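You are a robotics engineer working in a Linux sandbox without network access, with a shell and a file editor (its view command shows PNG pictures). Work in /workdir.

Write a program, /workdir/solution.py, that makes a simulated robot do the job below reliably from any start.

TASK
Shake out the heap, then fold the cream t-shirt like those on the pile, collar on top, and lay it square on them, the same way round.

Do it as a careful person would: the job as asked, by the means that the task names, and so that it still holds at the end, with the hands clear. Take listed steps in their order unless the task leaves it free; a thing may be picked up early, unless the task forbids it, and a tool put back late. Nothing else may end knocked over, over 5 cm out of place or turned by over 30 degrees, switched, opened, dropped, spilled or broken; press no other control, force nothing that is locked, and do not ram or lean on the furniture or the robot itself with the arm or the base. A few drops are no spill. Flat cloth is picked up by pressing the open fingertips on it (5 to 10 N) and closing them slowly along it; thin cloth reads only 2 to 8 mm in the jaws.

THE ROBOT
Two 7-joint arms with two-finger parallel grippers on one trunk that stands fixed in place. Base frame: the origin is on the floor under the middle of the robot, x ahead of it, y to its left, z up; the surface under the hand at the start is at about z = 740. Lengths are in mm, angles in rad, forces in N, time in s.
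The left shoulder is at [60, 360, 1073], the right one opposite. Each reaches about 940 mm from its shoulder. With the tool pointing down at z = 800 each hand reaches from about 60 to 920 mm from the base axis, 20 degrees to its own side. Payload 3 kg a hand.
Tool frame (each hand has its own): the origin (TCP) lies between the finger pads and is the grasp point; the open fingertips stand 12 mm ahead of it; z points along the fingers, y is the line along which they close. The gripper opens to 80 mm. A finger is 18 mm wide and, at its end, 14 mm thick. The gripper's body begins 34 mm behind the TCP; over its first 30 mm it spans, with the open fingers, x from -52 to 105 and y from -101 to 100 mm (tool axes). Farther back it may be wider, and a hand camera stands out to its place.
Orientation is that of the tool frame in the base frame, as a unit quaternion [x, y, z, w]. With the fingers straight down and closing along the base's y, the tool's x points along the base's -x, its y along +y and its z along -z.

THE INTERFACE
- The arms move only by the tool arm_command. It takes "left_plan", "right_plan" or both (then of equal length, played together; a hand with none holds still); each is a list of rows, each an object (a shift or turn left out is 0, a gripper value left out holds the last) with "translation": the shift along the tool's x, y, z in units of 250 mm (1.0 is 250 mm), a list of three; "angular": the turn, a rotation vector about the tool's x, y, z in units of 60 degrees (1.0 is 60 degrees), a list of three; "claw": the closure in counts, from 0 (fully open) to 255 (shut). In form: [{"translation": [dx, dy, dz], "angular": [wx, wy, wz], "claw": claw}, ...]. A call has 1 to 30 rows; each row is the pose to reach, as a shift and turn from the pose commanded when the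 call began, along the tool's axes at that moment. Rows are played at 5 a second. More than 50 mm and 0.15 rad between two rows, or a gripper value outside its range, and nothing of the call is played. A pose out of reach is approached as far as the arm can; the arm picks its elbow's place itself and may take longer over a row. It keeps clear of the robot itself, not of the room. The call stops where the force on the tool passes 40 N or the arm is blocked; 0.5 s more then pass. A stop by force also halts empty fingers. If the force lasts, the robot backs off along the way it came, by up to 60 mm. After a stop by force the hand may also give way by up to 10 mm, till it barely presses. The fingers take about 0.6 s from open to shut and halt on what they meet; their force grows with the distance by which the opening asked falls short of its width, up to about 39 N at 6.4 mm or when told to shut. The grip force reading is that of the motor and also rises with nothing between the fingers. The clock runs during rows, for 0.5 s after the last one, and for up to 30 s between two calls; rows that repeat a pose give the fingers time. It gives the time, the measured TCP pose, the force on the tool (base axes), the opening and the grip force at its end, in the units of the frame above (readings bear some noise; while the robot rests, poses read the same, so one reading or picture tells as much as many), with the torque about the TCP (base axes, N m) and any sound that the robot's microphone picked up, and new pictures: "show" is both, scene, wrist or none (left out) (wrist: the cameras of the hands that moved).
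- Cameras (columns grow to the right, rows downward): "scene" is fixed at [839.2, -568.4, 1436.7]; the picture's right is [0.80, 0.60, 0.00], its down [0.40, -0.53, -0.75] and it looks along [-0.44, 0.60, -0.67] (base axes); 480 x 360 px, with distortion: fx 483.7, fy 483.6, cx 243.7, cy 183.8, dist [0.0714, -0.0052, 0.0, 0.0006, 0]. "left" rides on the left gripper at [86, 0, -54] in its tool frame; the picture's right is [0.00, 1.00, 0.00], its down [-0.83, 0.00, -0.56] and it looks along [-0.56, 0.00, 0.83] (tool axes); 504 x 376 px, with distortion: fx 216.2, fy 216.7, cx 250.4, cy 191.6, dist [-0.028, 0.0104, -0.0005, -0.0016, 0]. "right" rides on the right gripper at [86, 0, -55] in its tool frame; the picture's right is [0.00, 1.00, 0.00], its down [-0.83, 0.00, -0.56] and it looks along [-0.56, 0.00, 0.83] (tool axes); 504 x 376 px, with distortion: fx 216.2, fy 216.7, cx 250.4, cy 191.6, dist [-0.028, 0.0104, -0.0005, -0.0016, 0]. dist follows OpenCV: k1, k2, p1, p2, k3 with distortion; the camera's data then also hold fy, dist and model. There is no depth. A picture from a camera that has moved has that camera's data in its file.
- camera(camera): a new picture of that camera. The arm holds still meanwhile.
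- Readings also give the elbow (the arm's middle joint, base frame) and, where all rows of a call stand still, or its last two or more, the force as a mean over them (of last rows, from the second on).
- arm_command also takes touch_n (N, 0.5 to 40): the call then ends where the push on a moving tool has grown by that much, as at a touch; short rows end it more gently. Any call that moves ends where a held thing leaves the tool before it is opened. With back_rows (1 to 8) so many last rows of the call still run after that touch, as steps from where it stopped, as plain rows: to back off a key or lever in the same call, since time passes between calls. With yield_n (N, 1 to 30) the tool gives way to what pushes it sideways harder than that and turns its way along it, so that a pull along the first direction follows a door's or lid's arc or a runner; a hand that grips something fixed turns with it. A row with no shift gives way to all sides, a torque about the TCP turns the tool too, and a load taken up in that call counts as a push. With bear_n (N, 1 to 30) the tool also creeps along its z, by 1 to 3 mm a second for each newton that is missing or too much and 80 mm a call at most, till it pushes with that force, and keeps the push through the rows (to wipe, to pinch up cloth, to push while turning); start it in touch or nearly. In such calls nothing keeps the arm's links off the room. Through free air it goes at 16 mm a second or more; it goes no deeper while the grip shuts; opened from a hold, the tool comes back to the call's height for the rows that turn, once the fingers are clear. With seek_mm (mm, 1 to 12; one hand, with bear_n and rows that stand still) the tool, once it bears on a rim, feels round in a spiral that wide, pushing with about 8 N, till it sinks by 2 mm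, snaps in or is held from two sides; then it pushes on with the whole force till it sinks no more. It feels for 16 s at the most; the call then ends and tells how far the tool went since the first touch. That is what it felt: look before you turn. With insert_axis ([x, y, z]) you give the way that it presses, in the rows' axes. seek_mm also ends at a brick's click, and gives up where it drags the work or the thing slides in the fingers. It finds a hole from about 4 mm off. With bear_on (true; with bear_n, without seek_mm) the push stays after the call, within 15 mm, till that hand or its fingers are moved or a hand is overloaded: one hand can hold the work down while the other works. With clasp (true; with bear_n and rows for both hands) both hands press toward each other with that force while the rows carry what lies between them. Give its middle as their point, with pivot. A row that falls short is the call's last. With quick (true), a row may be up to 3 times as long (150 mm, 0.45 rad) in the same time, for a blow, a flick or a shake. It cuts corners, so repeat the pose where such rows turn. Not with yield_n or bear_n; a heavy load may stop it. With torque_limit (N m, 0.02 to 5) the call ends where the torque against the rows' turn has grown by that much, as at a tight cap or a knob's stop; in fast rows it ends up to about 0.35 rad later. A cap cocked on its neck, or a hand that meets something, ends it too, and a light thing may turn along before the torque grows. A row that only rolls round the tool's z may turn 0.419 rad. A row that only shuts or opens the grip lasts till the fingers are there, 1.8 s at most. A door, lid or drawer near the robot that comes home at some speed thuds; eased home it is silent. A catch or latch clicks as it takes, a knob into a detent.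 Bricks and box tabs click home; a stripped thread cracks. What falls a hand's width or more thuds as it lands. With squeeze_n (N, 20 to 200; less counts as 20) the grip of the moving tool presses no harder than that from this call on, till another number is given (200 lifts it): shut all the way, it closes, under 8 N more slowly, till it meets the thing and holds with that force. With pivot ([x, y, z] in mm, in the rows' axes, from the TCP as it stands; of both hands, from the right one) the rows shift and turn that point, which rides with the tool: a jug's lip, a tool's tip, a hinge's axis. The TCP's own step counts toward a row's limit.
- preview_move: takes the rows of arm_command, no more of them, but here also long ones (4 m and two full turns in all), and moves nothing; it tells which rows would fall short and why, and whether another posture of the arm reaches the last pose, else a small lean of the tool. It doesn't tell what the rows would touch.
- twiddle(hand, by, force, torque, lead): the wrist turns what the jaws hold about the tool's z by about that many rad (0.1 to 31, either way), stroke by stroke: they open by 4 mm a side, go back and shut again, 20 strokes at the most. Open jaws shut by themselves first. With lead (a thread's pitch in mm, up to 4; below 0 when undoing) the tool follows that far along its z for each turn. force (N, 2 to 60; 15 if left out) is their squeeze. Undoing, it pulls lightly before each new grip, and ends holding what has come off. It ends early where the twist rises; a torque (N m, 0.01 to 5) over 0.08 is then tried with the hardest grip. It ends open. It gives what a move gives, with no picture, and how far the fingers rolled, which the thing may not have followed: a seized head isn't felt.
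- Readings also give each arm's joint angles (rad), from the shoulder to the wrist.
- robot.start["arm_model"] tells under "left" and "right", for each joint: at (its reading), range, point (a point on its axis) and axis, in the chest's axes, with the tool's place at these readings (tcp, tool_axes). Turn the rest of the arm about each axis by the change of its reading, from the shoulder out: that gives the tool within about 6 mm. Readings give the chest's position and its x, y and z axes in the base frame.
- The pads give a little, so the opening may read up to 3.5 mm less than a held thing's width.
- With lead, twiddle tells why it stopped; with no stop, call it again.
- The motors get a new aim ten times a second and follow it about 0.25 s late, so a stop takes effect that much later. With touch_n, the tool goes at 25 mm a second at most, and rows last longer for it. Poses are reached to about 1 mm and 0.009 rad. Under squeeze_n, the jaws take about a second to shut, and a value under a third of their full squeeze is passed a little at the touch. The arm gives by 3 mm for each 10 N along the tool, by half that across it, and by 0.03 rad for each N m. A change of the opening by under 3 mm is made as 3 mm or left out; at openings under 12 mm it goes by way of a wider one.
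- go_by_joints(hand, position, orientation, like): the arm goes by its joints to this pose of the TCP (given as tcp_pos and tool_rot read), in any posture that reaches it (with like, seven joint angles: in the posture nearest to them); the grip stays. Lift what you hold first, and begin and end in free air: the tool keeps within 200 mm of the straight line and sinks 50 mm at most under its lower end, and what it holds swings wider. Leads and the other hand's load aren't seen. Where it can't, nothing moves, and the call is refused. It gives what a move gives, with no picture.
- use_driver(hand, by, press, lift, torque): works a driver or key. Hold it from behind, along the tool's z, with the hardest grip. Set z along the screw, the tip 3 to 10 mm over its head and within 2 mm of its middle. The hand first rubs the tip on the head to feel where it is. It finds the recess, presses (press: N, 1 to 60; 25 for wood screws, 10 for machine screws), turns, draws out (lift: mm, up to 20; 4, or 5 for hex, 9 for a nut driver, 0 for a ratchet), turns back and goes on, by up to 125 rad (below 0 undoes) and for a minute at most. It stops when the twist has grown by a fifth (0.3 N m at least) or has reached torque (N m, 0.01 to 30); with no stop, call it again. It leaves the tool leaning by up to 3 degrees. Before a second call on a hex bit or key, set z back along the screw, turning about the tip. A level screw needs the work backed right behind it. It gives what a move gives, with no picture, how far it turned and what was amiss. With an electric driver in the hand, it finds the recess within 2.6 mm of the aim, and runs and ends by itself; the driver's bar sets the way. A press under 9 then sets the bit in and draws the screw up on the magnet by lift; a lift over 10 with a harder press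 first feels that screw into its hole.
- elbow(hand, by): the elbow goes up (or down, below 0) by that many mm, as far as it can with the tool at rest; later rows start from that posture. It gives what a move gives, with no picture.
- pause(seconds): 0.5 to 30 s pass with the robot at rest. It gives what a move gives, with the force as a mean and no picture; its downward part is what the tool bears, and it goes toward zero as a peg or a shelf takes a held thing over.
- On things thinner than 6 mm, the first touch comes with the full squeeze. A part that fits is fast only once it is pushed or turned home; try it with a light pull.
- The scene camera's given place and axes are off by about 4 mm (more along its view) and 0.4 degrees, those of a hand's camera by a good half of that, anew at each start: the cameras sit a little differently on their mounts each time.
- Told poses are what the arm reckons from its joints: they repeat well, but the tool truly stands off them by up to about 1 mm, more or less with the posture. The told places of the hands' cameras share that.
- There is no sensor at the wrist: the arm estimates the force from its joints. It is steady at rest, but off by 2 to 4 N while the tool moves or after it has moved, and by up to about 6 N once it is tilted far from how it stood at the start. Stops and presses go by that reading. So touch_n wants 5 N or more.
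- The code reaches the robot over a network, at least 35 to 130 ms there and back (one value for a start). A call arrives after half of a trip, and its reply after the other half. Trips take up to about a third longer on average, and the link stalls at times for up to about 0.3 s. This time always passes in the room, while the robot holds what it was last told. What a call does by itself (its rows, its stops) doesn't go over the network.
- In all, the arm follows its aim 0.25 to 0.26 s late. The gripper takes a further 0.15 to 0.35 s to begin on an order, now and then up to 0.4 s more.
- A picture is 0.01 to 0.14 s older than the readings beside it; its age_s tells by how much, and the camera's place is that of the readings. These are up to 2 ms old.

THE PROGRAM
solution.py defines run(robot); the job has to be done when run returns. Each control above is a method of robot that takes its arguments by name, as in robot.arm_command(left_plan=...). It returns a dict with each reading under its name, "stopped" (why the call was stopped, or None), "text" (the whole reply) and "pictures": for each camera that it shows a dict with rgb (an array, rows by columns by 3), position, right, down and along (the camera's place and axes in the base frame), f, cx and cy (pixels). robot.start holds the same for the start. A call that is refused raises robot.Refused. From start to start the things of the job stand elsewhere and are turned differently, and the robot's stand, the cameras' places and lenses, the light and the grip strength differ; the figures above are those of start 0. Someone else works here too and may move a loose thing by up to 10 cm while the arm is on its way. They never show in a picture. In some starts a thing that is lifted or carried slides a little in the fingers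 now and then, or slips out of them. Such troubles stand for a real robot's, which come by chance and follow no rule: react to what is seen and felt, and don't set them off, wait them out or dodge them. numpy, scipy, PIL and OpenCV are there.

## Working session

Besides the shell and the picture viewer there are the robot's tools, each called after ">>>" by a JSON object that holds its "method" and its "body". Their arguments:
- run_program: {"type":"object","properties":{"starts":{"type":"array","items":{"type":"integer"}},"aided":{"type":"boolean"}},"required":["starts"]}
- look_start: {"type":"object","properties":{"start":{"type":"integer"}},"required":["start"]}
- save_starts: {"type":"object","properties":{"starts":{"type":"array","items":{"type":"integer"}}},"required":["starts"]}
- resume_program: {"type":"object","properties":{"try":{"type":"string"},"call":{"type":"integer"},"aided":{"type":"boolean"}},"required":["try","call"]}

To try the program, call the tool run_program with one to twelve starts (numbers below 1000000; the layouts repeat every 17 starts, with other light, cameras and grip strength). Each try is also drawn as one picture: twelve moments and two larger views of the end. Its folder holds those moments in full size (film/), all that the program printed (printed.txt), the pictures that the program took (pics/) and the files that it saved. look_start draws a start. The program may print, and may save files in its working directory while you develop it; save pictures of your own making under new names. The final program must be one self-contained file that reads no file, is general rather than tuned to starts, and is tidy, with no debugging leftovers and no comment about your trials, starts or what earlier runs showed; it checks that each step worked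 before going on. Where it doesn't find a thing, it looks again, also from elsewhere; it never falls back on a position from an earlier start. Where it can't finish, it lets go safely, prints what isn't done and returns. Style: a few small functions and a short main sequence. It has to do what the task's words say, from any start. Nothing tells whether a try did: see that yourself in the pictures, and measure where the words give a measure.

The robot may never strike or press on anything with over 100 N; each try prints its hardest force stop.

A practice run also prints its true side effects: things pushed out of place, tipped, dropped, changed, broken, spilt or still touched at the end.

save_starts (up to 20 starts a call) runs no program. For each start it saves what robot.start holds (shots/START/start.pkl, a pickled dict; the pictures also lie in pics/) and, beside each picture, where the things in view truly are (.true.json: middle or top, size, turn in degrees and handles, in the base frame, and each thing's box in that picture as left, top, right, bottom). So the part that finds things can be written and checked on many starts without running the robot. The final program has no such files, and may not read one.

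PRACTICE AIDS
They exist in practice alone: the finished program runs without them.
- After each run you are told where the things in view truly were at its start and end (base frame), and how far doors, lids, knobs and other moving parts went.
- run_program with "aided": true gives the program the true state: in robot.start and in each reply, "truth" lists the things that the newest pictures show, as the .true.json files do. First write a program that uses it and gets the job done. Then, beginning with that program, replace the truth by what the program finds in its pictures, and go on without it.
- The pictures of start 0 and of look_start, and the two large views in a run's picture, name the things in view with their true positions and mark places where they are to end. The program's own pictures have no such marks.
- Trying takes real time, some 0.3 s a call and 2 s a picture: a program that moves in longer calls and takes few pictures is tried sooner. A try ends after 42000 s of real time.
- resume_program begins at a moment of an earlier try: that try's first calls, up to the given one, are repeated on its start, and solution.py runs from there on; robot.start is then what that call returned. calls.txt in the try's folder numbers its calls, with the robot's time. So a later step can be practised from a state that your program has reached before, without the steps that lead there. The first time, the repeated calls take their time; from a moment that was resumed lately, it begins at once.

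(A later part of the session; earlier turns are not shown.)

```bash
cd /workdir; cat src/4_plan.py
```

```text
# ---------------------------------------------------------------- planning

SHOULDER_GRIP, HEM_GRIP, STRIP_GRIP = 72, 468, 78
FOLD_LINE = np.array([[92, 42], [88, 470]], float)


def pair(half, v):
    """Points for the left and the right hand on both sides of the shirt's middle."""
    return np.array([[half, v], [-half, v]], float)


def excess(value, limit):
    return np.maximum(value - limit, 0) ** 2


class Table:
    """The free part of the table, between the pile and the other things, and what is known of the shirt on it."""

    def __init__(self, front, left, pile, shirt):
        self.front, self.left, self.pile, self.shirt = front, left, pile, shirt
        self.wall, self.pile_home = front + TABLE_DEPTH, None
        self.handle, self.trust, self.openings = shirt - [0, 2000], 0.25, 0

    def off_pile(self, points):
        return off_pile(points, self.pile)

    def margin(self, points):
        x, y = np.moveaxis(points, -1, 0)
        edges = [x - self.front + 18, self.wall - x, self.left + 15 - y, y - self.pile[1]]
        return np.min(edges + [self.off_pile(points)], 0)

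    def free(self):
        """Where in a top view cloth can only be the shirt."""
        return (self.margin(GRID) > 0) & (GRID[..., 1] < self.left - 4) & (self.off_pile(GRID) > 22)

    def expect(self, shirt, handle):
        """Note where the shirt lies, and near which place the end is that the left hand should take next."""
        self.shirt, self.handle, self.trust = shirt, handle, 0.8

    def way_out(self, points, pushing):
        """The shift that takes points clear of the wall, the other things, the table and, unless pushing it, the pile."""
        x, y, z = points.T
        ground = TABLE if pushing else np.interp(self.off_pile(points[:, :2]), [8, 24], [PILE_TOP, TABLE])
        room = [self.wall - x, self.left - 5 + 2 * np.maximum(z - OTHER_THINGS_TOP, 0) - y, z - ground - 2.7]
        return np.minimum(np.min(room, 1), 0) * [1, 1, -1]

    def cramped(self, points, low=True):
        """How much room a hand lacks at these places, on the table or high above it."""
        x, y = np.moveaxis(points, -1, 0)
        lacks = [x + 115 - self.wall, y + 140 - self.left, 68 - self.off_pile(points)] if low else [x + 100 - self.wall]
        return np.maximum(lacks, 0).sum(0)

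    def tip_cost(self, points):
        return self.trust * norm(points - self.handle) + 3 * self.cramped(points)

    def crowding(self, outline, poses):
        margin = self.margin(place(outline, poses)).min(-1)
        return 3 * excess(40, margin) + 30 * excess(15, margin)

    def strain(self, points, low=True, stretch=0):
        """How awkward it is to have the left and the right hand at these pairs of points."""
        total = 0
        for k, h in enumerate(HANDS):
            p = points[..., k, :]
            arm, other = p - ARM_BASE[h][:2], points[..., 1 - k, :] - ARM_BASE[h][:2]
            share = np.clip((arm * other).sum(-1) / norm(arm) ** 2, 0, 1)
            far = norm(arm) - (stretch if low else 60)
            total += 0.05 * excess(far, 680) + 2 * excess(far, 785) + 0.3 * excess(370 if low else 320, norm(arm))
            total += 3 * excess(280, norm(arm)) + 12 * self.cramped(p, low) ** 2
            gap, wanted = norm(other - share[..., None] * arm), np.minimum(250, norm(other - arm))
            total += 0.1 * excess(wanted, gap) + 5 * excess(0.8 * wanted, gap)
        return total

    def within_reach(self, points):
        """Whether the left and the right hand can take these two points without crossing."""
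        return points[0, 1] - points[1, 1] > -60 and self.strain(points) < 25000 and self.cramped(points).max() < 12

    def poses(self, nearest=420):
        return grid(self.front + np.arange(nearest, 590, 10), np.arange(self.pile[1], self.left, 12), np.arange(-40, 41, 5)).reshape(-1, 3)


def fold_grip(side, order, inset=0):
    """The ends of the fold line on one side of the shirt; order 1 gives the shoulder's end to the left hand."""
    return (FOLD_LINE[::order] - [inset, 0]) * [side, 1]


FOLDS = [(side, order) for side in (1, -1) for order in (1, -1)]


def plan_strip(table, fold, room):
    """The cost of the best place to lay the strip with this fold, and that place."""
    poses = table.poses()
    cost = table.crowding(trace(rectangle(270, 10, SHIRT_LENGTH) - [30 * fold[0], 0], 50), poses)
    cost += room.crowding(trace(rectangle(PILE_WIDTH, 10, SHIRT_LENGTH), 25), poses)
    cost += table.strain(place(fold_grip(*fold), poses), stretch=20) + table.strain(place(fold_grip(*fold, 230), poses), low=False)
    cost += room.strain(place(pair(STRIP_GRIP, SHIRT_LENGTH / 2), poses)) + 0.5 * poses[:, 2] ** 2
    return cost.min(), poses[np.argmin(cost)]


def plan_flat(table):
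    """Where to spread the shirt so that it lies free and the hands can get at a fold line."""
    poses = table.poses()
    half = np.vstack([NECK_TO_SLEEVE[2:5], [[215, 110], [195, 210], [HALF_BODY, 350], [HALF_BODY, SHIRT_LENGTH]]])
    cost = table.crowding(np.vstack([half, half * [-1, 1]]), poses)
    cost += table.strain(place(pair(156, HEM_GRIP), poses)) + table.strain(place(pair(156, 0), poses), low=False)
    cost += np.min([table.strain(place(fold_grip(*fold), poses)) + plan_strip(table, fold, table)[0] for fold in FOLDS], 0)
    return poses[np.argmin(cost)]


def plan_stretch(table):
    """Where to end with the hands when laying down the shirt that hangs between two of its ends."""
    poses = table.poses(340)
    cost = table.crowding(trace(rectangle(370, 0, 390), 50), poses) + table.strain(place(pair(245, -10), poses))
    cost += table.strain(place(pair(260, 400), poses), low=False) + table.strain(place(pair(156, 360), poses))
    return poses[np.argmin(cost + 0.5 * poses[:, 2] ** 2)]


def overreach(pile):
    """How far the left hand falls short of laying the shirt on a pile with this pose."""
    far, near = np.moveaxis(reach("left", place([[STRIP_GRIP, -135], [STRIP_GRIP, 99]], pile)), -1, 0)
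    return np.maximum(far - 855, near - 800)


def pushed(pile, target, share=1.0):
    """The pile's pose part way along the arc on which a push at the middle of its side brings it to the target."""
    chord = target - pile[:2]
    push = pile[2] + 90 * np.sign(wrap(heading(chord) - pile[2]))
    bend = wrap(heading(chord) - push)
    length = norm(chord) * share * np.sinc(bend * share / 180) / np.sinc(bend / 180)
    middle = pile[:2] + length[..., None] * way(push + bend * share)
    return np.concatenate([middle, (pile[2] + 2 * bend * share)[..., None]], -1)


def plan_pile(table, stretch):
    """The nearest pose to slide the pile to where both hands can work on it, the left one stretching so much."""
    targets = table.pile[:2] + grid(np.arange(-160, 161, 8), np.arange(40, 330, 8)).reshape(-1, 2)
    poses = pushed(table.pile, targets)
    length, turn = norm(targets - table.pile[:2]), abs(poses[:, 2] - table.pile[2])
    cost = length + excess(overreach(poses), stretch) + excess(turn, length / 4.5) + excess(abs(poses[:, 2]), 35)
    return poses[np.argmin(cost + excess(table.front + 170, targets[:, 0]))]


def plan_fold(table, flat):
    """The fold line to take, the pose of the strip, and the pose that the pile needs for the strip to be laid on it."""
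    piles = [plan_pile(table, stretch) for stretch in (0, 25, 50)] if overreach(table.pile) > 20 else [table.pile]
    choices = []
    for fold, pile in ((fold, pile) for fold in FOLDS for pile in piles):
        cost, strip = plan_strip(table, fold, Table(table.front, table.left, pile, table.shirt))
        choices.append((cost + table.strain(place(fold_grip(*fold), flat)) + 2 * excess(overreach(pile), 0), fold, strip, pile))
    return min(choices, key=lambda choice: choice[0])[1:]
```

```bash
cd /workdir; cat src/5_steps.py
```

```text
# ---------------------------------------------------------------- looking at the table

def survey(arms):
    """Find the table's front edge, the pile, the heap, and where the other things begin."""
    for aside in (0, 60, -60):
        pics = arms.pictures({"left": (vec(370, 330 + aside, 1150), tool(0, 8, 180)),
                              "right": (vec(440, -300 + aside, 1150), tool(0, 10, 180))})
        front, view = find_front_edge(pics), View(pics)
        things = patches(view.footprint & (GRID[..., 0] > front + 10) & (GRID[..., 0] < front + 600), 600)
        is_cloth = [np.median(view.yellow[t]) < 0.16 and np.median(view.light[t]) > 0.1 and area(t) > 12000 for t in things]
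        shirts = sorted((t for t, cloth in zip(things, is_cloth) if cloth), key=lambda t: np.sum(t & view.leaves))
        if len(shirts) == 2:
            heap, pile = (GRID[t].mean(0) for t in shirts)
            starts = [GRID[t][:, 1].min() for t, cloth in zip(things, is_cloth) if not cloth]
            return Table(front, min([y for y in starts if y > heap[1] + 100] + [700]), look_at_pile(arms, pile)[0], heap)
    raise Setback("the heap and the pile were not found")


def look_at_pile(arms, near, top=PILE_TOP):
    """The pose, width and length of the pile's top, seen from straight above."""
    for _ in range(3):
        idle = {"left": parked("left", near)} if norm(arms.position("left")[:2] - near) < 380 else {}
        view = View(arms.pictures({"right": (at(near + [20, 0], 1080), tool(0, 20, 180))}, **idle), top)
        found = find_folded(view, near)
        if norm(found[0][:2] - near) < 60:
            break
        near = found[0][:2]
    return found


def look_at_shirt(arms, table):
    """Look at the shirt from both sides; gives the view and the patch that the shirt covers."""
    for height in (1080, 1160):
        spots = vec(np.clip(table.shirt[0] - 20, 470, 560), table.shirt[1]) + [[0, 190], [0, -190]]
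        view = View(arms.pictures({h: (at(p, height), tool(heading(table.shirt - p))) for h, p in zip(HANDS, spots)}))
        mask = patch_near(view.cloth & table.free(), table.shirt)
        shift = GRID[mask].mean(0) - table.shirt
        table.shirt = table.shirt + shift
        if norm(shift) < 130:
            break
    return view, mask


def parked(hand, work):
    """A place and attitude that keep an idle hand out of the other's way."""
    return vec(450, SIDE[hand] * max(300, SIDE[hand] * work[1] + 330), 1120), tool(-45 * SIDE[hand])


# ---------------------------------------------------------------- shaking out

TRAIL = -85


def take_tips(arms, **tips):
    """Close the fingers round ends of the shirt, each given as its place and the heading into the cloth."""
    yaws = {h: inward if reach(h, tip) < 795 else heading(ARM_BASE[h][:2] - tip) for h, (tip, inward) in tips.items()}
    arms.pinch({h: (at(tips[h][0], TABLE), tool(yaws[h])) for h in tips}, 52, {h: 4 * way(yaws[h]) for h in tips}, press=None)


def put_down(arms, table, hand):
    """Draw the shirt onto the free table with one hand, so that the end which it holds points to the left."""
    end = vec(560, min(max(table.pile[1] + 400, 0), table.left - 220, 200))
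    start = arms.position(hand)
    arms.go({hand: (at(start, max(start[2], 1000)),), OTHER[hand]: parked(OTHER[hand], max(start, end, key=lambda p: -SIDE[hand] * p[1]))},
            {hand: (at(end - [0, 200], max(start[2] - 100, 1000)), tool(-90 * SIDE[hand]))}, {hand: (at(end, 778),)})
    arms.release([hand])
    table.expect(end - [0, 150], end + [0, 90])


def shake_by_tip(arms, table, twist):
    """The left hand lifts the shirt by one end and shakes it; the end that trails last goes to the right hand."""
    spot = vec(550, min(max(30, table.pile[1] + 260), table.left - 320))

    def hang(back, z, lean):
        return at(spot - back * way(TRAIL), z), tool(twist, lean, -45)

    arms.go(arms.shifted(["left"], [0, 0, 200]), {"left": hang(30, 1400, 45), "right": parked("right", spot)})
    arms.shake(["left"], [0, 0, -110], 2)
    arms.go({"left": hang(30, 1250, 35)}, {"left": hang(230, 1070, 25)}, step=35)
    view = View(arms.pictures({"right": (at(spot + 150 * way(TRAIL), 1040), tool(TRAIL + 180))}))
    mask = patch_near(view.cloth & table.free() & (norm(GRID - spot) < 220), spot)
    take_tips(arms, right=find_tip(mask, lambda points: 3 * table.cramped(points) - 2 * points @ way(TRAIL)))


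def lay_stretched(arms, table):
    """Stretch the shirt between the hands, shake it and draw it onto the table."""
    plan = plan_stretch(table)

    def held(half, v, z, splay):
        return facing(place(pair(half, v), plan), z, splay)

    arms.go(arms.shifted([h for h in HANDS if arms.position(h)[2] < 900], [0, 0, 150]), held(205, 280, 1175, 20))
    arms.go(held(260, 280, 1175, 20), touch_n=8)
    half = norm(arms.position("left") - arms.position("right")) / 2
    arms.shake(HANDS, at(70 * way(plan[2]), 0), 1)
    arms.go(held(half, 400, 1175, 15), held(half, 385, 1125, 15), held(half - 5, 80, 835, 12), held(half - 20, 0, 775, 10))
    arms.release(HANDS)
    table.expect(*place([[0, 150], [-300, 0] if table.openings % 3 == 2 else [60, 400]], plan))


def open_up(arms, table, lie, end):
    """Take the shirt by an end, shake it and lay it down stretched between two ends."""
    if end is not None:
        table.expect(table.shirt, end)
    tip = find_tip(lie.footprint, table.tip_cost)
    hand = "left" if reach("left", tip[0]) < 868 else "right"
    arms.go({OTHER[hand]: parked(OTHER[hand], tip[0])})
    take_tips(arms, **{hand: tip})
    if hand == "right":
        put_down(arms, table, hand)
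    else:
        table.openings += 1
        shake_by_tip(arms, table, (-10, -86, -170)[table.openings % 3])
        lay_stretched(arms, table)


def open_by_sleeves(arms, table, lie):
    """Stretch the shirt between its sleeves, or take it by one of them where the hands can't get at both."""
    cuffs = place(pair(255 * lie.face, 105), lie.by_sleeve)
    tips = [find_tip(lie.footprint, lambda points: norm(points - cuff)) for cuff in cuffs]
    places = np.array([tip for tip, _ in tips])
    if norm(places - cuffs).max() < 90 and table.within_reach(places):
        take_tips(arms, **dict(zip(HANDS, tips)))
        lay_stretched(arms, table)
    else:
        open_up(arms, table, lie, cuffs[0])


def hem_edge(mask, pose, side):
    """A point on the hem's edge, a finger's width from its corner."""
    out = way(pose[2] + 180)
    for u in range(160, 100, -5):
        aim = place([u * side, SHIRT_LENGTH], pose)[0]
        edge = edge_from(mask, aim - 55 * out, out)
        if norm(edge - aim) < 32 and sample(distance(mask), edge[None] - 31 * out)[0] < -17:
            return edge
    raise Setback("a corner of the hem is not where it should be")


def spread(arms, table, grip, free_end):
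    """Shake the shirt, held across this far from its collar, and lay it out from its free end, the collar away from the robot."""
    half = norm(arms.position("left") - arms.position("right")) / 2 + 2
    plan, length, sign = plan_flat(table), abs(grip - free_end), np.sign(grip - free_end)
    onward = -sign * way(plan[2])

    def held(run, height, splay=20, lean=0):
        return facing(place(pair(half, free_end + sign * run), plan), TABLE + height, splay, -lean * onward)

    arms.go(arms.shifted(HANDS, [0, 0, 120]), held(300, length + 57), held(160, length + 82))
    arms.shake(HANDS, at(70 * onward, 0), 2)
    arms.go(held(-4, length + 42), held(16, length - 8), held(length - 40, 50, 10, 3), held(length, 32, 6, 5), step=42)
    arms.release(HANDS)
    table.shirt = place([0, SHIRT_LENGTH / 2], plan)[0]


def spread_by_hem(arms, table, lie):
    pose, ahead = lie.by_hem, way(lie.by_hem[2])
    arms.pinch({h: (at(hem_edge(lie.mask, pose, SIDE[h]) + 8 * ahead, TABLE), tool(pose[2] - 90 * SIDE[h])) for h in HANDS},
               40, dict.fromkeys(HANDS, 17 * ahead))
    spread(arms, table, HEM_GRIP, 0)


def spread_by_shoulders(arms, table, lie):
    pose, ahead = lie.by_shoulders, way(lie.by_shoulders[2])
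    grips = [edge_from(lie.mask, p, ahead) - 24 * ahead for p in place(pair(150, 150), pose)]
    arms.pinch({h: (at(p, TABLE), tool(pose[2])) for h, p in zip(HANDS, grips)},
               44, {h: 15 * way(pose[2] - 90 * SIDE[h]) for h in HANDS})
    spread(arms, table, SHOULDER_GRIP, SHIRT_LENGTH + 6)


def shake_out(arms, table, afresh):
    """Shake, stretch and spread the shirt until it lies smooth, front up and collar away; tells how it lies then."""
    spreads = 0
    while arms.has_time():
        lie = Lie(*look_at_shirt(arms, table))
        if lie.is_smooth(0.4 * spreads) and not afresh:
            return lie
        promising = lie.shows_hem and lie.face > 0 and spreads < 4 and not afresh
        if promising and spreads % 2 and lie.shows_shoulders and table.within_reach(place(pair(150, SHOULDER_GRIP), lie.by_shoulders)):
            spread_by_shoulders(arms, table, lie)
        elif promising and table.within_reach(place(pair(156, HEM_GRIP), lie.by_hem)):
            spread_by_hem(arms, table, lie)
        elif lie.shows_sleeve and not afresh:
            open_by_sleeves(arms, table, lie)
        else:
            open_up(arms, table, lie, lie.best_end())
        spreads, afresh = spreads + 1 if promising else 0, False
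    raise Setback("the shirt does not lie smooth")


# ---------------------------------------------------------------- folding

# The fold line's way: how far inward from its last place, its height, its skew and the hands' lean.
DRAPE = [(4, 405, 7, 0), (9, 370, 7, 0), (176, 198, 7, 0), (206, 178, 7, 0),
         (135, 162, 5, 15), (50, 77, 2, 15), (5, 38, 0, 15), (-3, 30, 0, 15)]


def fold_sides(arms, table, lie, fold, plan):
    """Lift the shirt by one fold line and drape it to and fro, so that both sides end up under the middle."""
    (side, order), mask, pose = fold, lie.mask, lie.by_shoulders
    shoulder, hem = place(FOLD_LINE * [side, 1] + [[0, 100], [0, -100]], pose)
    ahead = way(pose[2])
    ends = np.array([edge_from(mask, shoulder, ahead) - 22 * ahead, edge_from(mask, hem, -ahead) + 20 * ahead])[::order]
    arms.pinch(facing(ends, TABLE), 44)
    half = norm(ends[0] - ends[1]) / 2 + 3

    def held(base, inset, height, skew=0, lean=0):
        line = place(fold_grip(*fold, inset), base).mean(0) + np.outer([order, -order], half * way(base[2] - side * skew))
        return facing(line, TABLE + height, 0, lean * way(base[2] - 90 * side))

    arms.go(held(pose, 30, 120), held(pose, 60, 260), held(pose, 50, 405), held(plan, *DRAPE[0]), rest=2)
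    arms.go(*(held(plan, *point) for point in DRAPE[1:]), step=35)
    arms.release(HANDS)
    table.shirt = place([0, SHIRT_LENGTH / 2], plan)[0]


def check_strip(arms, table, guess):
    """The pose of the middle of the shirt with its sides folded under, and its edges there."""
    mask = look_at_shirt(arms, table)[1]
    pose, width, length = find_box(mask, guess[2])
    table.expect(table.shirt, place([100, 250], pose)[0])
    if abs(width - STRIP_WIDTH) > 18 or abs(length - SHIRT_LENGTH) > 22 or area(mask) < 0.88 * width * length:
        raise Setback("the sides are not folded under neatly")
    return pose, np.array([edge_from(mask, pose[:2], way(pose[2] + 90 * SIDE[h])) for h in HANDS])


def lay_on_pile(arms, table, strip, edges):
    """Lift the strip across its middle, which folds it in half, and draw it onto the pile."""
    grips = edges - np.outer([20, -20], way(strip[2] + 90))
    for opening in (50, 60, 70):
        arms.pinch(facing(grips, TABLE, 4), opening, press=opening / 7 + 0.5)
        if opening == 70 or all(arms.reading[h + "_width"] > 5.4 for h in HANDS):
            break
        arms.release(HANDS)
    half = norm(grips[0] - grips[1]) / 2 + 2

    def held(v, height, lean=0):
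        return facing(place(pair(half, v), table.pile), PILE_TOP + height, 8, lean * way(table.pile[2]))

    arms.go(facing(grips, 860, 8), facing(grips, PILE_TOP + 285, 8), held(-135, 285), rest=2)
    table.shirt = table.pile[:2]
    arms.go(held(-135, 235), held(81, 52, 10), held(99, 36, 15), step=35)
    arms.release(HANDS)


def check_stack(arms, table):
    """Check that the folded shirt covers the pile squarely and the right way round."""
    pose, width, length = look_at_pile(arms, table.pile[:2], PILE_TOP + 10)
    overhang = abs(np.array(local(pose[:2], table.pile))) + vec(width - PILE_WIDTH, length - PILE_LENGTH) / 2
    if overhang.max() > 22 or width > PILE_WIDTH + 25 or abs(wrap(pose[2] - table.pile[2])) > 8:
        raise Setback("the shirt does not lie square on the pile")


def take_off(arms, table):
    """Draw a shirt that lies badly on the pile back onto the table."""
    arms.go({"left": parked("left", table.pile)})
    arms.pinch({"right": (at(place([60, 80], table.pile)[0], PILE_TOP + 30), tool(table.pile[2] + 90))}, 60)
    put_down(arms, table, "right")


def slide_pile(arms, table, target, loaded=False):
    """Push the pile along the table with the backs of the open fingers; leaning keeps the hand off a shirt on top."""
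    side, lean = 90 * np.sign(wrap(heading(target - table.pile[:2]) - table.pile[2])), 25 * loaded

    def beside(share, gap, z):
        pose = pushed(table.pile, target, share)
        push = pose[2] + side
        p = pose[:2] - way(push) * (117 + lean / 7 + gap)
        return {"right": (at(p, z), tool(push + (180 if side < 0 else 0), lean, push), OPEN)}

    low = TABLE + 16.5
    if table.pile_home is None:
        table.pile_home = table.pile[:2]
    try:
        arms.go({**beside(0, 45, 930), "left": parked("left", beside(0, 45, 0)["right"][0] + [0, 80, 0])}, beside(0, 35, 800))
        arms.go(beside(0, 35, low), step=12)
        arms.go(*(beside(share, 0, low) for share in np.linspace(0, 1, 7)), step=14, turn=0.06, pushing=True)
        arms.go(beside(1, 35, low + 12), beside(1, 60, 930), pushing=True)
    except Setback as setback:
        print("Setback:", setback)
        arms.go(arms.shifted(["right"], [0, 0, 150]))
    table.pile = look_at_pile(arms, target, PILE_TOP + 10 * loaded)[0]


def return_pile(arms, table, loaded):
    """Push the pile back if it has been slid away."""
    if table.pile_home is None:
        return
    for _ in range(3):
        if norm(table.pile[:2] - table.pile_home) > 25:
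            slide_pile(arms, table, table.pile_home, loaded)
    if norm(table.pile[:2] - table.pile_home) > 40:
        raise Setback("the pile is not back in its place")


# ---------------------------------------------------------------- the job

def fold_and_stack(arms, table, afresh):
    if table.off_pile(table.shirt) < 0:
        take_off(arms, table)
    return_pile(arms, table, loaded=False)
    lie = shake_out(arms, table, afresh)
    fold, plan, work = plan_fold(table, lie.by_shoulders)
    fold_sides(arms, table, lie, fold, plan)
    strip = check_strip(arms, table, plan)
    table.pile = look_at_pile(arms, table.pile[:2])[0]
    for _ in range(2):
        if overreach(table.pile) > max(overreach(work), 0) + 20:
            slide_pile(arms, table, work[:2])
            strip = check_strip(arms, table, plan)
    lay_on_pile(arms, table, *strip)
    check_stack(arms, table)
    return True


def let_go(arms):
    """Open the hands and lift them clear; a shirt that hangs from them is first laid on the free table."""
    for hand in HANDS:
        if arms.holds(hand) and arms.position(hand)[2] > 850:
            arms.release([OTHER[hand]])
            put_down(arms, arms.table, hand)
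    arms.release(HANDS)


def attempt(step, arms, *details):
    """The result of a step, or None after a setback, with the hands emptied."""
    try:
        return step(arms, *details)
    except Setback as setback:
        print("Setback:", setback)
    for _ in range(2):
        try:
            return let_go(arms)
        except Setback as setback:
            print("Setback:", setback)


def run(robot):
    arms = Arms(robot)
    table = arms.table = attempt(survey, arms) or attempt(survey, arms)
    if not table:
        return print("Not done: the heap and the pile were not found, so nothing was touched.")
    done = any(attempt(fold_and_stack, arms, table, tries % 3 == 2) for tries in range(15) if arms.has_time())
    attempt(return_pile, arms, table, done or table.off_pile(table.shirt) < 0)
    print("The shirt lies folded on the pile." if done else "Not done: the shirt does not lie neatly folded on the pile.")
```

```bash
cd /workdir; cat dev/wrap.py dev/x1.py; cat dev/story.sh dev/brief.sh dev/sub.py dev/all.sh
```

```text
# ================================================================ development harness (not part of the final program)
import sys as _sys, time as _time
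_LOG = open("log.txt", "w")
CLOCK_LIMIT = 330
def log(*a): print(*a, file=_LOG, flush=True)
def _short(v):
    if isinstance(v, (tuple, list)): return "(" + ", ".join(_short(x) for x in v) + ")"
    if isinstance(v, np.ndarray): return str(np.round(v, 1).tolist()) if v.size < 7 else f"<area {int(v.sum() * 4)}>"
    if isinstance(v, (float, np.floating)): return f"{v:.1f}"
    if isinstance(v, Table): return f"front {v.front} left {v.left} pile {v.pile.round(1)} shirt {v.shirt.round()}"
    return "" if isinstance(v, View) else str(v)
def _traced(name):
    f = globals()[name]
    def wrapped(*a, **k):
        r = f(*a, **k); log("   *", name, _short(r)); return r
    globals()[name] = wrapped
for _n in "survey find_box find_tip find_hem find_collar find_flat plan_flat plan_fold plan_stretch look_at_shirt".split(): _traced(_n)
def _stackf():
    f, st = _sys._getframe(1), []
    while f: st.append(f.f_code.co_name); f = f.f_back
    return st
class _TimeUp(BaseException): pass
class _Proxy:
    def __init__(s, robot): s.r, s.start, s.Refused, s.n, s.clock = robot, robot.start, robot.Refused, 0, 0
    def __getattr__(s, name):
        def call(**k):
            if s.clock > CLOCK_LIMIT + s.start.get("clock", 0): raise _TimeUp
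            f, st = _sys._getframe(1), []
            while f: st.append(f.f_code.co_name); f = f.f_back
            st = [x for x in st[:st.index("run")] if x not in ("play", "go", "wrapped", "<listcomp>", "fold_and_stack", "pictures", "attempt", "<genexpr>", "shake_out")][:2][::-1]
            t = _time.time(); s.n += 1
            try: r = getattr(s.r, name)(**k)
            except s.Refused as e: log(s.n, "REFUSED", name, e); raise
            s.clock = r.get("clock", s.clock)
            try: s.note(name, k, r, st)
            except Exception as e: log("log failed", repr(e))
            return r
        return call
    def note(s, name, k, r, st):
            if name == "camera":
                T = [t for t in r.get("truth", []) if t["name"] == "cream t-shirt"]
                log(s.n, "pic", k["camera"], *[[np.array(c).astype(int).tolist() for c in t["own_corners"] + [t["neck"]]] + [t["top_z"]] for t in T if k["camera"] != "left"],
                    *[("outline", np.array(t["corners"]).astype(int).tolist()) for t in T if "check_stack" in _stackf()],
                    *[(np.round(t["centre"]).tolist(), t["yaw"] + 90) for t in r.get("truth", []) if "folded" in t["name"] and "look_at_pile" in st])
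            else:
                hs = [h for h in HANDS if h + "_plan" in k or k.get("hand") == h]
                log(s.n, f"[{s.clock:.0f}]", "/".join(st), *[f"{h[0]} {np.round(r[h + '_tcp_pos']).astype(int).tolist()} w{r[h + '_width']:.1f} g{r[h + '_finger_force']:.0f} f{norm(np.array(r[h + '_contact_force'])):.0f}" for h in hs], (r["stopped"] or "")[:140])
_cleared = Arms.cleared
def _noting(self, paths, pushing, longest):
    out = _cleared(self, paths, pushing, longest)
    for h, rows in paths.items():
        S = np.array([self.table.way_out(hull(r), pushing) for r in rows]) if self.table else np.zeros((len(rows), 3))
        S[:, 2] *= rows[:, 2] > TABLE + 17
        if abs(S).max() > 3: log("   guard", h, S[np.argmax(norm(S))].round(), "at", rows[np.argmax(norm(S)), :3].round(), [f for f in _stackf() if f not in ("_noting", "play", "go", "_stackf")][0], "rows", len(rows), len(out[h]))
    return out
Arms.cleared = _noting
_run = run
_print = print
def print(*a, **k):
    _print(*a, **k)
    if "file" not in k: log("!!", *a)
def run(robot):
    try: _run(_Proxy(robot))
    except _TimeUp: print("time limit of the harness")

def check_strip(arms, table, guess):
    mask = look_at_shirt(arms, table)[1]
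    pose, width, length = find_box(mask, guess[2])
    table.expect(table.shirt, place([100, 250], pose)[0])
    E = np.array([[edge_from(mask, place([0, v], pose)[0], way(pose[2] + 90 * SIDE[h])) for h in HANDS] for v in (0, -190, -100, 100, 220)])
    log("   fill", round(area(mask) / width / length, 2), "box", round(width), round(length), "widths at 0,-190,-100,100,220", norm(E[:, 0] - E[:, 1]).round())
    if width > 250 or length < 440: raise Setback("bad strip")
    return pose, E[0]
_stack = check_stack
def check_stack(arms, table):
    try: _stack(arms, table)
    except Setback as e: log("   CHECK FAILED", e)
    if MOCK: return
    a = table.pile[2]
    for yaw, d in ((a + 90, 290), (a, 250)):
        try: arms.pictures({"right": (at(table.pile[:2] - d * way(yaw), 900), tool(yaw, 15, yaw))})
        except Setback as e: log("   side view", e)
MOCK = "kin" in _sys.modules
#!/bin/bash
# story.sh run start: decisions only
grep "pinch.* g[1-9]\|Setback\|stopped\|find_hem\|find_collar\|find_flat\|look_at_shirt (\|find_tip\|fill\|CHECK\|plan_flat" runs/$1_start$2/log.txt | sed 's/the force on the tool passed its limit/FORCE/; s/(the readings.*//; s/, /,/g; s/ *\* look_at_shirt (,<area \([0-9]*\)...>)/LOOK a\1/; s/ *\* find_hem (\[\(.*\)\],\(.*\))/ hem \2/; s/ *\* find_collar (\[.*\],\(.*\))/ col \1/; s/ *\* find_flat (\[.*\],\(.*\))/ flat \1/; s/ *\* find_tip (\(.*\))/ tip \1/; s/ *\* plan_flat/ plan/; s/stopped in row.*changed b.*/taut/; s/open_up\/lay_stretched.*taut/taut/; s/take_tips.pinch/T/' | awk '{ if ($0 ~ /^LOOK|^!!|spread_|fold_sides|lay_on/) printf "\n%s", $0; else printf " |%s", $0 } END {print ""}' | cut -c1-260
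#!/bin/bash
# brief.sh run start [max lines]
grep -v "pic left\|release\|unwind\|survey\|VARIANT\|take_tip r \|take_tip l \|look_at_shirt l\|_shake_pic\|look_at_shirt (\|find_collar\|plan_stretch" runs/$1_start$2/log.txt | sed 's/the force on the tool passed its limit/FORCE/; s/(the readings.*//; s/shake_out\///; s/, /,/g' | awk '!(/pinch/ && / g0 /&& !/FORCE/)' | cut -c1-150 | head -${3:-200}
def sub(f,*pairs):
    s=open(f).read()
    for a,b in pairs:
        assert s.count(a)>=1,(f,a); s=s.replace(a,b)
    open(f,'w').write(s)
cd /workdir; cat src/[0-9]_*.py dev/wrap.py $1 > /tmp/main.py; sed 's#"log.txt"#"log2.txt"#' /tmp/main.py > /tmp/main2.py
(python3 dev/world.py /tmp/main.py 0 1 2 3 4 5 6 7 8 > /tmp/o1 2>&1 & python3 dev/world.py /tmp/main2.py 9 10 11 12 13 14 15 16 > /tmp/o2 2>&1; wait); cat /tmp/o1 /tmp/o2 | cut -c1-170 | head -${LINES_MAX:-70}
```

```bash
cd /workdir; for s in 243 247 252; do echo == $s; grep -n "lay_on_pile\|Setback\|plan_fold\|take_off\|slide_pile\|put_down\|guard\|pic right.*, [-0-9.]*)$" runs/027_start$s/log.txt | head -40 | cut -c1-230; done; ls runs/027_start243; head -c 1500 runs/027_start243/calls.txt
```

```text
== 243
5:5 pic right [[583, -211, 775], [569, -191, 741], [595, -121, 741], [650, -269, 751], [660, -152, 742], 832.0] ([647.0, -552.0, 771.0], -30.0) ([657.0, -549.0, 750.0], -33.0)
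60:   * plan_fold ((1, 1), [806.0, 48.2, 10.0], [652.3, -295.8, 27.4])
75:53 pic right [[330, -18, 750], [343, -31, 743], [654, 52, 749], [724, -31, 757], [792, 62, 742], 771.0] ([647.0, -552.0, 771.0], -30.0) ([657.0, -549.0, 750.0], -33.0)
77:54 [132] slide_pile l [451, 300, 1120] w78.8 g0 f2 r [567, -681, 800] w78.8 g0 f1 
78:55 [133] slide_pile r [566, -682, 757] w78.8 g0 f2 
79:56 [139] slide_pile r [706, -400, 756] w78.8 g0 f3 
80:57 [141] slide_pile r [732, -453, 930] w78.8 g0 f2 
81:58 [145] slide_pile/look_at_pile r [672, -296, 1080] w78.8 g0 f1 
82:59 pic right [[330, -18, 750], [343, -31, 743], [654, 52, 749], [724, -31, 757], [792, 62, 742], 771.0] ([646.0, -301.0, 771.0], 32.0) ([654.0, -300.0, 750.0], 29.0)
90:63 [152] lay_on_pile/pinch l [546, 81, 768] w48.9 g0 f3 r [575, -69, 767] w48.9 g0 f2 
91:64 [154] lay_on_pile/pinch l [547, 80, 756] w48.9 g0 f1 r [576, -68, 757] w48.6 g0 f4 
92:65 [162] lay_on_pile/pinch l [547, 79, 755] w4.4 g8 f8 r [576, -68, 757] w6.2 g11 f8 
93:66 [163] lay_on_pile/release l [546, 79, 755] w32.0 g0 f5 r [575, -69, 757] w32.0 g0 f6 
94:67 [165] lay_on_pile/release l [545, 79, 822] w32.5 g0 f3 r [574, -69, 825] w32.2 g0 f3 
95:68 [166] lay_on_pile/pinch l [546, 79, 768] w60.3 g0 f3 r [576, -68, 768] w60.3 g0 f3 
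96:69 [168] lay_on_pile/pinch l [546, 80, 756] w60.3 g0 f2 r [576, -69, 757] w60.3 g0 f6 
97:70 [174] lay_on_pile/pinch l [547, 79, 755] w3.9 g24 f9 r [576, -68, 757] w7.0 g21 f8 
98:71 [175] lay_on_pile/release l [547, 79, 755] w31.7 g0 f6 r [576, -68, 757] w31.5 g0 f7 
99:72 [176] lay_on_pile/release l [546, 79, 822] w32.0 g0 f3 r [575, -69, 824] w32.0 g0 f1 
100:73 [178] lay_on_pile/pinch l [546, 80, 767] w69.9 g0 f3 r [576, -67, 768] w69.9 g0 f2 
101:74 [179] lay_on_pile/pinch l [546, 80, 756] w69.9 g0 f3 r [575, -69, 757] w69.9 g0 f5 
102:75 [187] lay_on_pile/pinch l [547, 79, 755] w6.0 g5 f10 r [576, -68, 756] w8.3 g9 f11 
103:76 [192] lay_on_pile l [722, -166, 1062] w5.2 g2 f3 r [797, -302, 1061] w7.8 g8 f3 
104:77 [195] lay_on_pile l [541, -270, 840] w5.2 g3 f2 r [616, -406, 837] w7.8 g7 f1 
105:!! Setback: a move ended early: out of reach
108:80 [202] take_off l [449, 300, 1120] w32.2 g0 f2 
109:81 [205] take_off/pinch r [544, -288, 838] w60.6 g0 f1 
110:82 [207] take_off/pinch r [544, -289, 811] w59.8 g0 f2 
111:83 [211] take_off/pinch r [545, -288, 803] w15.1 g0 f3 stopped in row 6 (right hand): the held thing left the tool; the commanded pose is now the measured one
112:!! Setback: a move ended early: stopped in row 6 (right hand): the held thing left the tool; the commanded pose is now the measured one
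115:86 [215] take_off l [451, 300, 1119] w32.2 g0 f2 
116:87 [217] take_off/pinch r [544, -288, 839] w60.1 g0 f2 
117:88 [218] take_off/pinch r [545, -288, 811] w60.1 g0 f1 
118:89 [222] take_off/pinch r [545, -288, 803] w8.1 g24 f8 
119:90 [226] take_off/put_down l [450, 376, 1120] w32.2 g0 f2 r [559, 46, 775] w7.5 g24 f3 
120:91 [227] put_down/release r [559, 46, 775] w31.7 g0 f3 
121:92 [228] put_down/release r [560, 45, 846] w31.7 g0 f2 
122:93 [231] return_pile/slide_pile l [450, 300, 1120] w32.2 g0 f1 r [568, -168, 799] w79.6 g0 f2 
123:94 [233] return_pile/slide_pile r [569, -168, 759] w79.3 g0 f9 
124:95 [238] return_pile/slide_pile r [701, -448, 759] w79.3 g0 f7 
== 247
5:5 pic right [[482, 85, 775], [472, 109, 741], [514, 170, 741], [533, 13, 751], [570, 124, 742], 831.0] ([498.0, -287.0, 771.0], 19.0) ([507.0, -275.0, 750.0], 17.0)
60:   * plan_fold ((-1, -1), [756.0, -38.3, -15.0], [493.5, -290.3, 17.4])
75:53 pic right [[293, 89, 742], [287, 48, 744], [660, 43, 752], [618, -68, 741], [739, -48, 742], 769.0] ([498.0, -287.0, 771.0], 19.0) ([507.0, -275.0, 750.0], 17.0)
77:54 [116] lay_on_pile/pinch l [533, 89, 768] w51.7 g0 f3 r [496, -49, 769] w51.7 g0 f1 
78:55 [118] lay_on_pile/pinch l [535, 90, 757] w49.7 g0 f5 r [496, -50, 758] w49.5 g0 f2 
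79:56 [125] lay_on_pile/pinch l [535, 90, 756] w6.6 g11 f7 r [496, -49, 756] w6.6 g11 f7 
80:57 [130] lay_on_pile l [597, -176, 1063] w6.2 g10 f1 r [644, -317, 1064] w6.4 g10 f1 
81:58 [132] lay_on_pile l [485, -215, 915] w6.2 g10 f2 r [516, -361, 899] w6.4 g10 f2 
82:!! Setback: a move ended early: out of reach
85:61 [139] let_go/put_down l [561, 110, 778] w6.2 g10 f4 r [450, -546, 1119] w32.3 g0 f2 
86:62 [141] put_down/release l [561, 110, 779] w32.1 g0 f3 
87:63 [142] put_down/release l [560, 110, 849] w32.1 g0 f3 
108:!! Setback: no cloth is in view
111:81 [180] let_go/put_down l [561, 111, 778] w6.6 g13 f3 r [451, -300, 1119] w31.5 g0 f1 
112:82 [181] put_down/release l [561, 111, 779] w31.7 g0 f2 
113:83 [182] put_down/release l [560, 111, 849] w31.7 g0 f3 
133:!! Setback: no cloth is in view
136:100 [217] let_go/put_down l [560, 111, 778] w6.4 g11 f2 r [450, -300, 1120] w31.9 g0 f1 
137:101 [218] put_down/release l [559, 110, 779] w32.3 g0 f3 
138:102 [219] put_down/release l [558, 111, 849] w32.3 g0 f4 
158:!! Setback: no cloth is in view
161:119 [254] let_go/put_down l [559, 111, 776] w5.7 g19 f3 r [450, -300, 1120] w32.1 g0 f1 
162:120 [255] put_down/release l [559, 111, 778] w31.9 g0 f3 
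163:121 [256] put_down/release l [558, 112, 848] w31.9 g0 f3 
183:!! Setback: no cloth is in view
186:138 [292] let_go/put_down l [560, 110, 779] w4.6 g27 f2 r [451, -300, 1120] w31.7 g0 f0 
187:139 [293] put_down/release l [560, 110, 780] w31.7 g0 f2 
188:140 [295] put_down/release l [560, 110, 849] w31.7 g0 f2 
208:!! Setback: no cloth is in view
211:157 [329] let_go/put_down l [559, 110, 778] w6.2 g10 f1 r [450, -301, 1119] w32.3 g0 f2 
212:158 [330] put_down/release l [559, 110, 779] w32.1 g0 f2 
== 252
5:5 pic right [[536, 53, 775], [520, 72, 741], [541, 143, 741], [607, -1, 751], [608, 117, 742], 832.0] ([545.0, -327.0, 771.0], 12.0) ([555.0, -315.0, 750.0], 10.0)
60:   * plan_fold ((-1, -1), [758.0, -53.3, -10.0], [543.7, -329.3, 11.3])
65:   guard right [0. 0. 7.] at [ 703. -138.  770.] fold_sides rows 19 19
76:53 pic right [[288, 29, 742], [276, -5, 742], [660, 23, 749], [623, -90, 741], [744, -64, 742], 770.0] ([545.0, -327.0, 771.0], 12.0) ([555.0, -315.0, 750.0], 10.0)
78:54 [122] lay_on_pile/pinch l [520, 42, 769] w46.9 g0 f2 r [498, -94, 768] w50.0 g0 f2 
79:55 [123] lay_on_pile/pinch l [520, 44, 757] w50.0 g0 f3 r [497, -94, 757] w50.0 g0 f3 
80:56 [131] lay_on_pile/pinch l [520, 44, 757] w4.8 g38 f9 r [497, -94, 756] w6.3 g16 f8 
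81:57 [132] lay_on_pile/release l [520, 44, 757] w31.5 g0 f7 r [497, -94, 756] w31.9 g0 f7 
82:58 [133] lay_on_pile/release l [520, 44, 826] w31.7 g0 f3 r [496, -94, 824] w32.1 g0 f1 
83:59 [135] lay_on_pile/pinch l [520, 44, 768] w59.9 g0 f4 r [496, -96, 768] w60.2 g0 f1 
84:60 [136] lay_on_pile/pinch l [520, 44, 757] w59.9 g0 f5 r [498, -94, 757] w60.2 g0 f3 
85:61 [145] lay_on_pile/pinch l [522, 43, 756] w8.0 g10 f10 r [497, -94, 756] w8.2 g8 f9 
86:62 [149] lay_on_pile l [663, -232, 1060] w7.6 g9 f4 r [688, -375, 1062] w7.8 g7 f3 
87:63 [153] lay_on_pile l [496, -264, 873] w7.6 g9 f3 r [504, -407, 858] w7.8 g7 f2 
88:!! Setback: a move ended early: out of reach
91:66 [160] let_go/put_down l [558, 72, 777] w7.6 g8 f3 r [449, -593, 1120] w31.7 g0 f1 
92:67 [161] put_down/release l [558, 72, 779] w31.5 g0 f2 
93:68 [162] put_down/release l [558, 72, 848] w31.5 g0 f3 
115:!! Setback: no cloth is in view
118:87 [201] let_go/put_down l [559, 72, 778] w7.6 g18 f2 r [450, -300, 1119] w32.7 g0 f2 
119:88 [202] put_down/release l [559, 72, 779] w31.5 g0 f2 
120:89 [204] put_down/release l [559, 73, 850] w31.5 g0 f2 
140:!! Setback: no cloth is in view
143:106 [239] let_go/put_down l [560, 73, 778] w6.8 g29 f2 r [450, -299, 1120] w31.5 g0 f2 
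144:107 [240] put_down/release l [560, 73, 779] w31.7 g0 f3 
145:108 [241] put_down/release l [560, 73, 848] w31.7 g0 f3 
165:!! Setback: no cloth is in view
168:125 [275] let_go/put_down l [561, 73, 778] w6.8 g16 f2 r [450, -300, 1120] w32.5 g0 f1 
169:126 [277] put_down/release l [561, 72, 779] w31.9 g0 f3 
170:127 [278] put_down/release l [560, 72, 849] w31.9 g0 f2 
191:!! Setback: no cloth is in view
194:145 [315] let_go/put_down l [560, 73, 777] w5.3 g38 f2 r [450, -299, 1120] w32.1 g0 f1 
195:146 [317] put_down/release l [560, 72, 779] w32.5 g0 f4 
196:147 [318] put_down/release l [560, 72, 849] w32.5 g0 f1 
calls.txt
film
film.png
log.txt
pics
printed.txt
solution.py
1 2.4 s arm_command
2 2.5 s camera
3 2.6 s camera
4 5.5 s arm_command
5 5.6 s camera
6 8.9 s arm_command
7 9.0 s camera
8 9.1 s camera
9 11.7 s arm_command
10 17.6 s arm_command
11 18.8 s arm_command
12 26.4 s arm_command
13 32.1 s arm_command
14 34.5 s arm_command
15 38.0 s arm_command
16 40.5 s arm_command
17 40.6 s camera
18 43.8 s arm_command
19 45.0 s arm_command
20 47.5 s arm_command
21 51.2 s arm_command
22 54.2 s arm_command
23 55.8 s arm_command
24 59.8 s arm_command
25 61.3 s arm_command
26 62.7 s arm_command
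27 65.1 s arm_command
28 65.2 s camera
29 65.3 s camera
30 69.0 s arm_command
31 70.2 s arm_command
32 72.7 s arm_command
33 77.3 s arm_command
34 80.2 s arm_command
35 85.4 s arm_command
36 86.9 s arm_command
37 88.3 s arm_command
38 91.1 s arm_command
39 93.6 s go_by_joints
40 93.7 s camera
41 93.8 s camera
42 99.9 s arm_command
43 101.6 s arm_command
44 109.8 s arm_command
45 113.7 s arm_command
46 118.1 s arm_command
47 119.6 s arm_command
48 121.0 s arm_command
49 124.4 s arm_command
50 124.5 s camera
51 124.6 s camera
52 128.2 s arm_command
53 128.3 s camera
54 131.6 s arm_command
55 133.4 s arm_command
56 139.2 s arm_command
57 141.2 s arm_command
58 145.4 s arm_command
59 145.5 s camera
60 149.0 s arm_command
61 149.1 s camera
62 149.2 s camera
63 152.5 s arm_command
64 153.7 s arm_command
65 161.9 s arm_command
66 163.4 s arm_command
67 164.8 s arm_command
68 166.2 s arm_command
69 167.6 s arm_command
70 173.8 s arm_command
71 174.8 s arm_command
72 17
```

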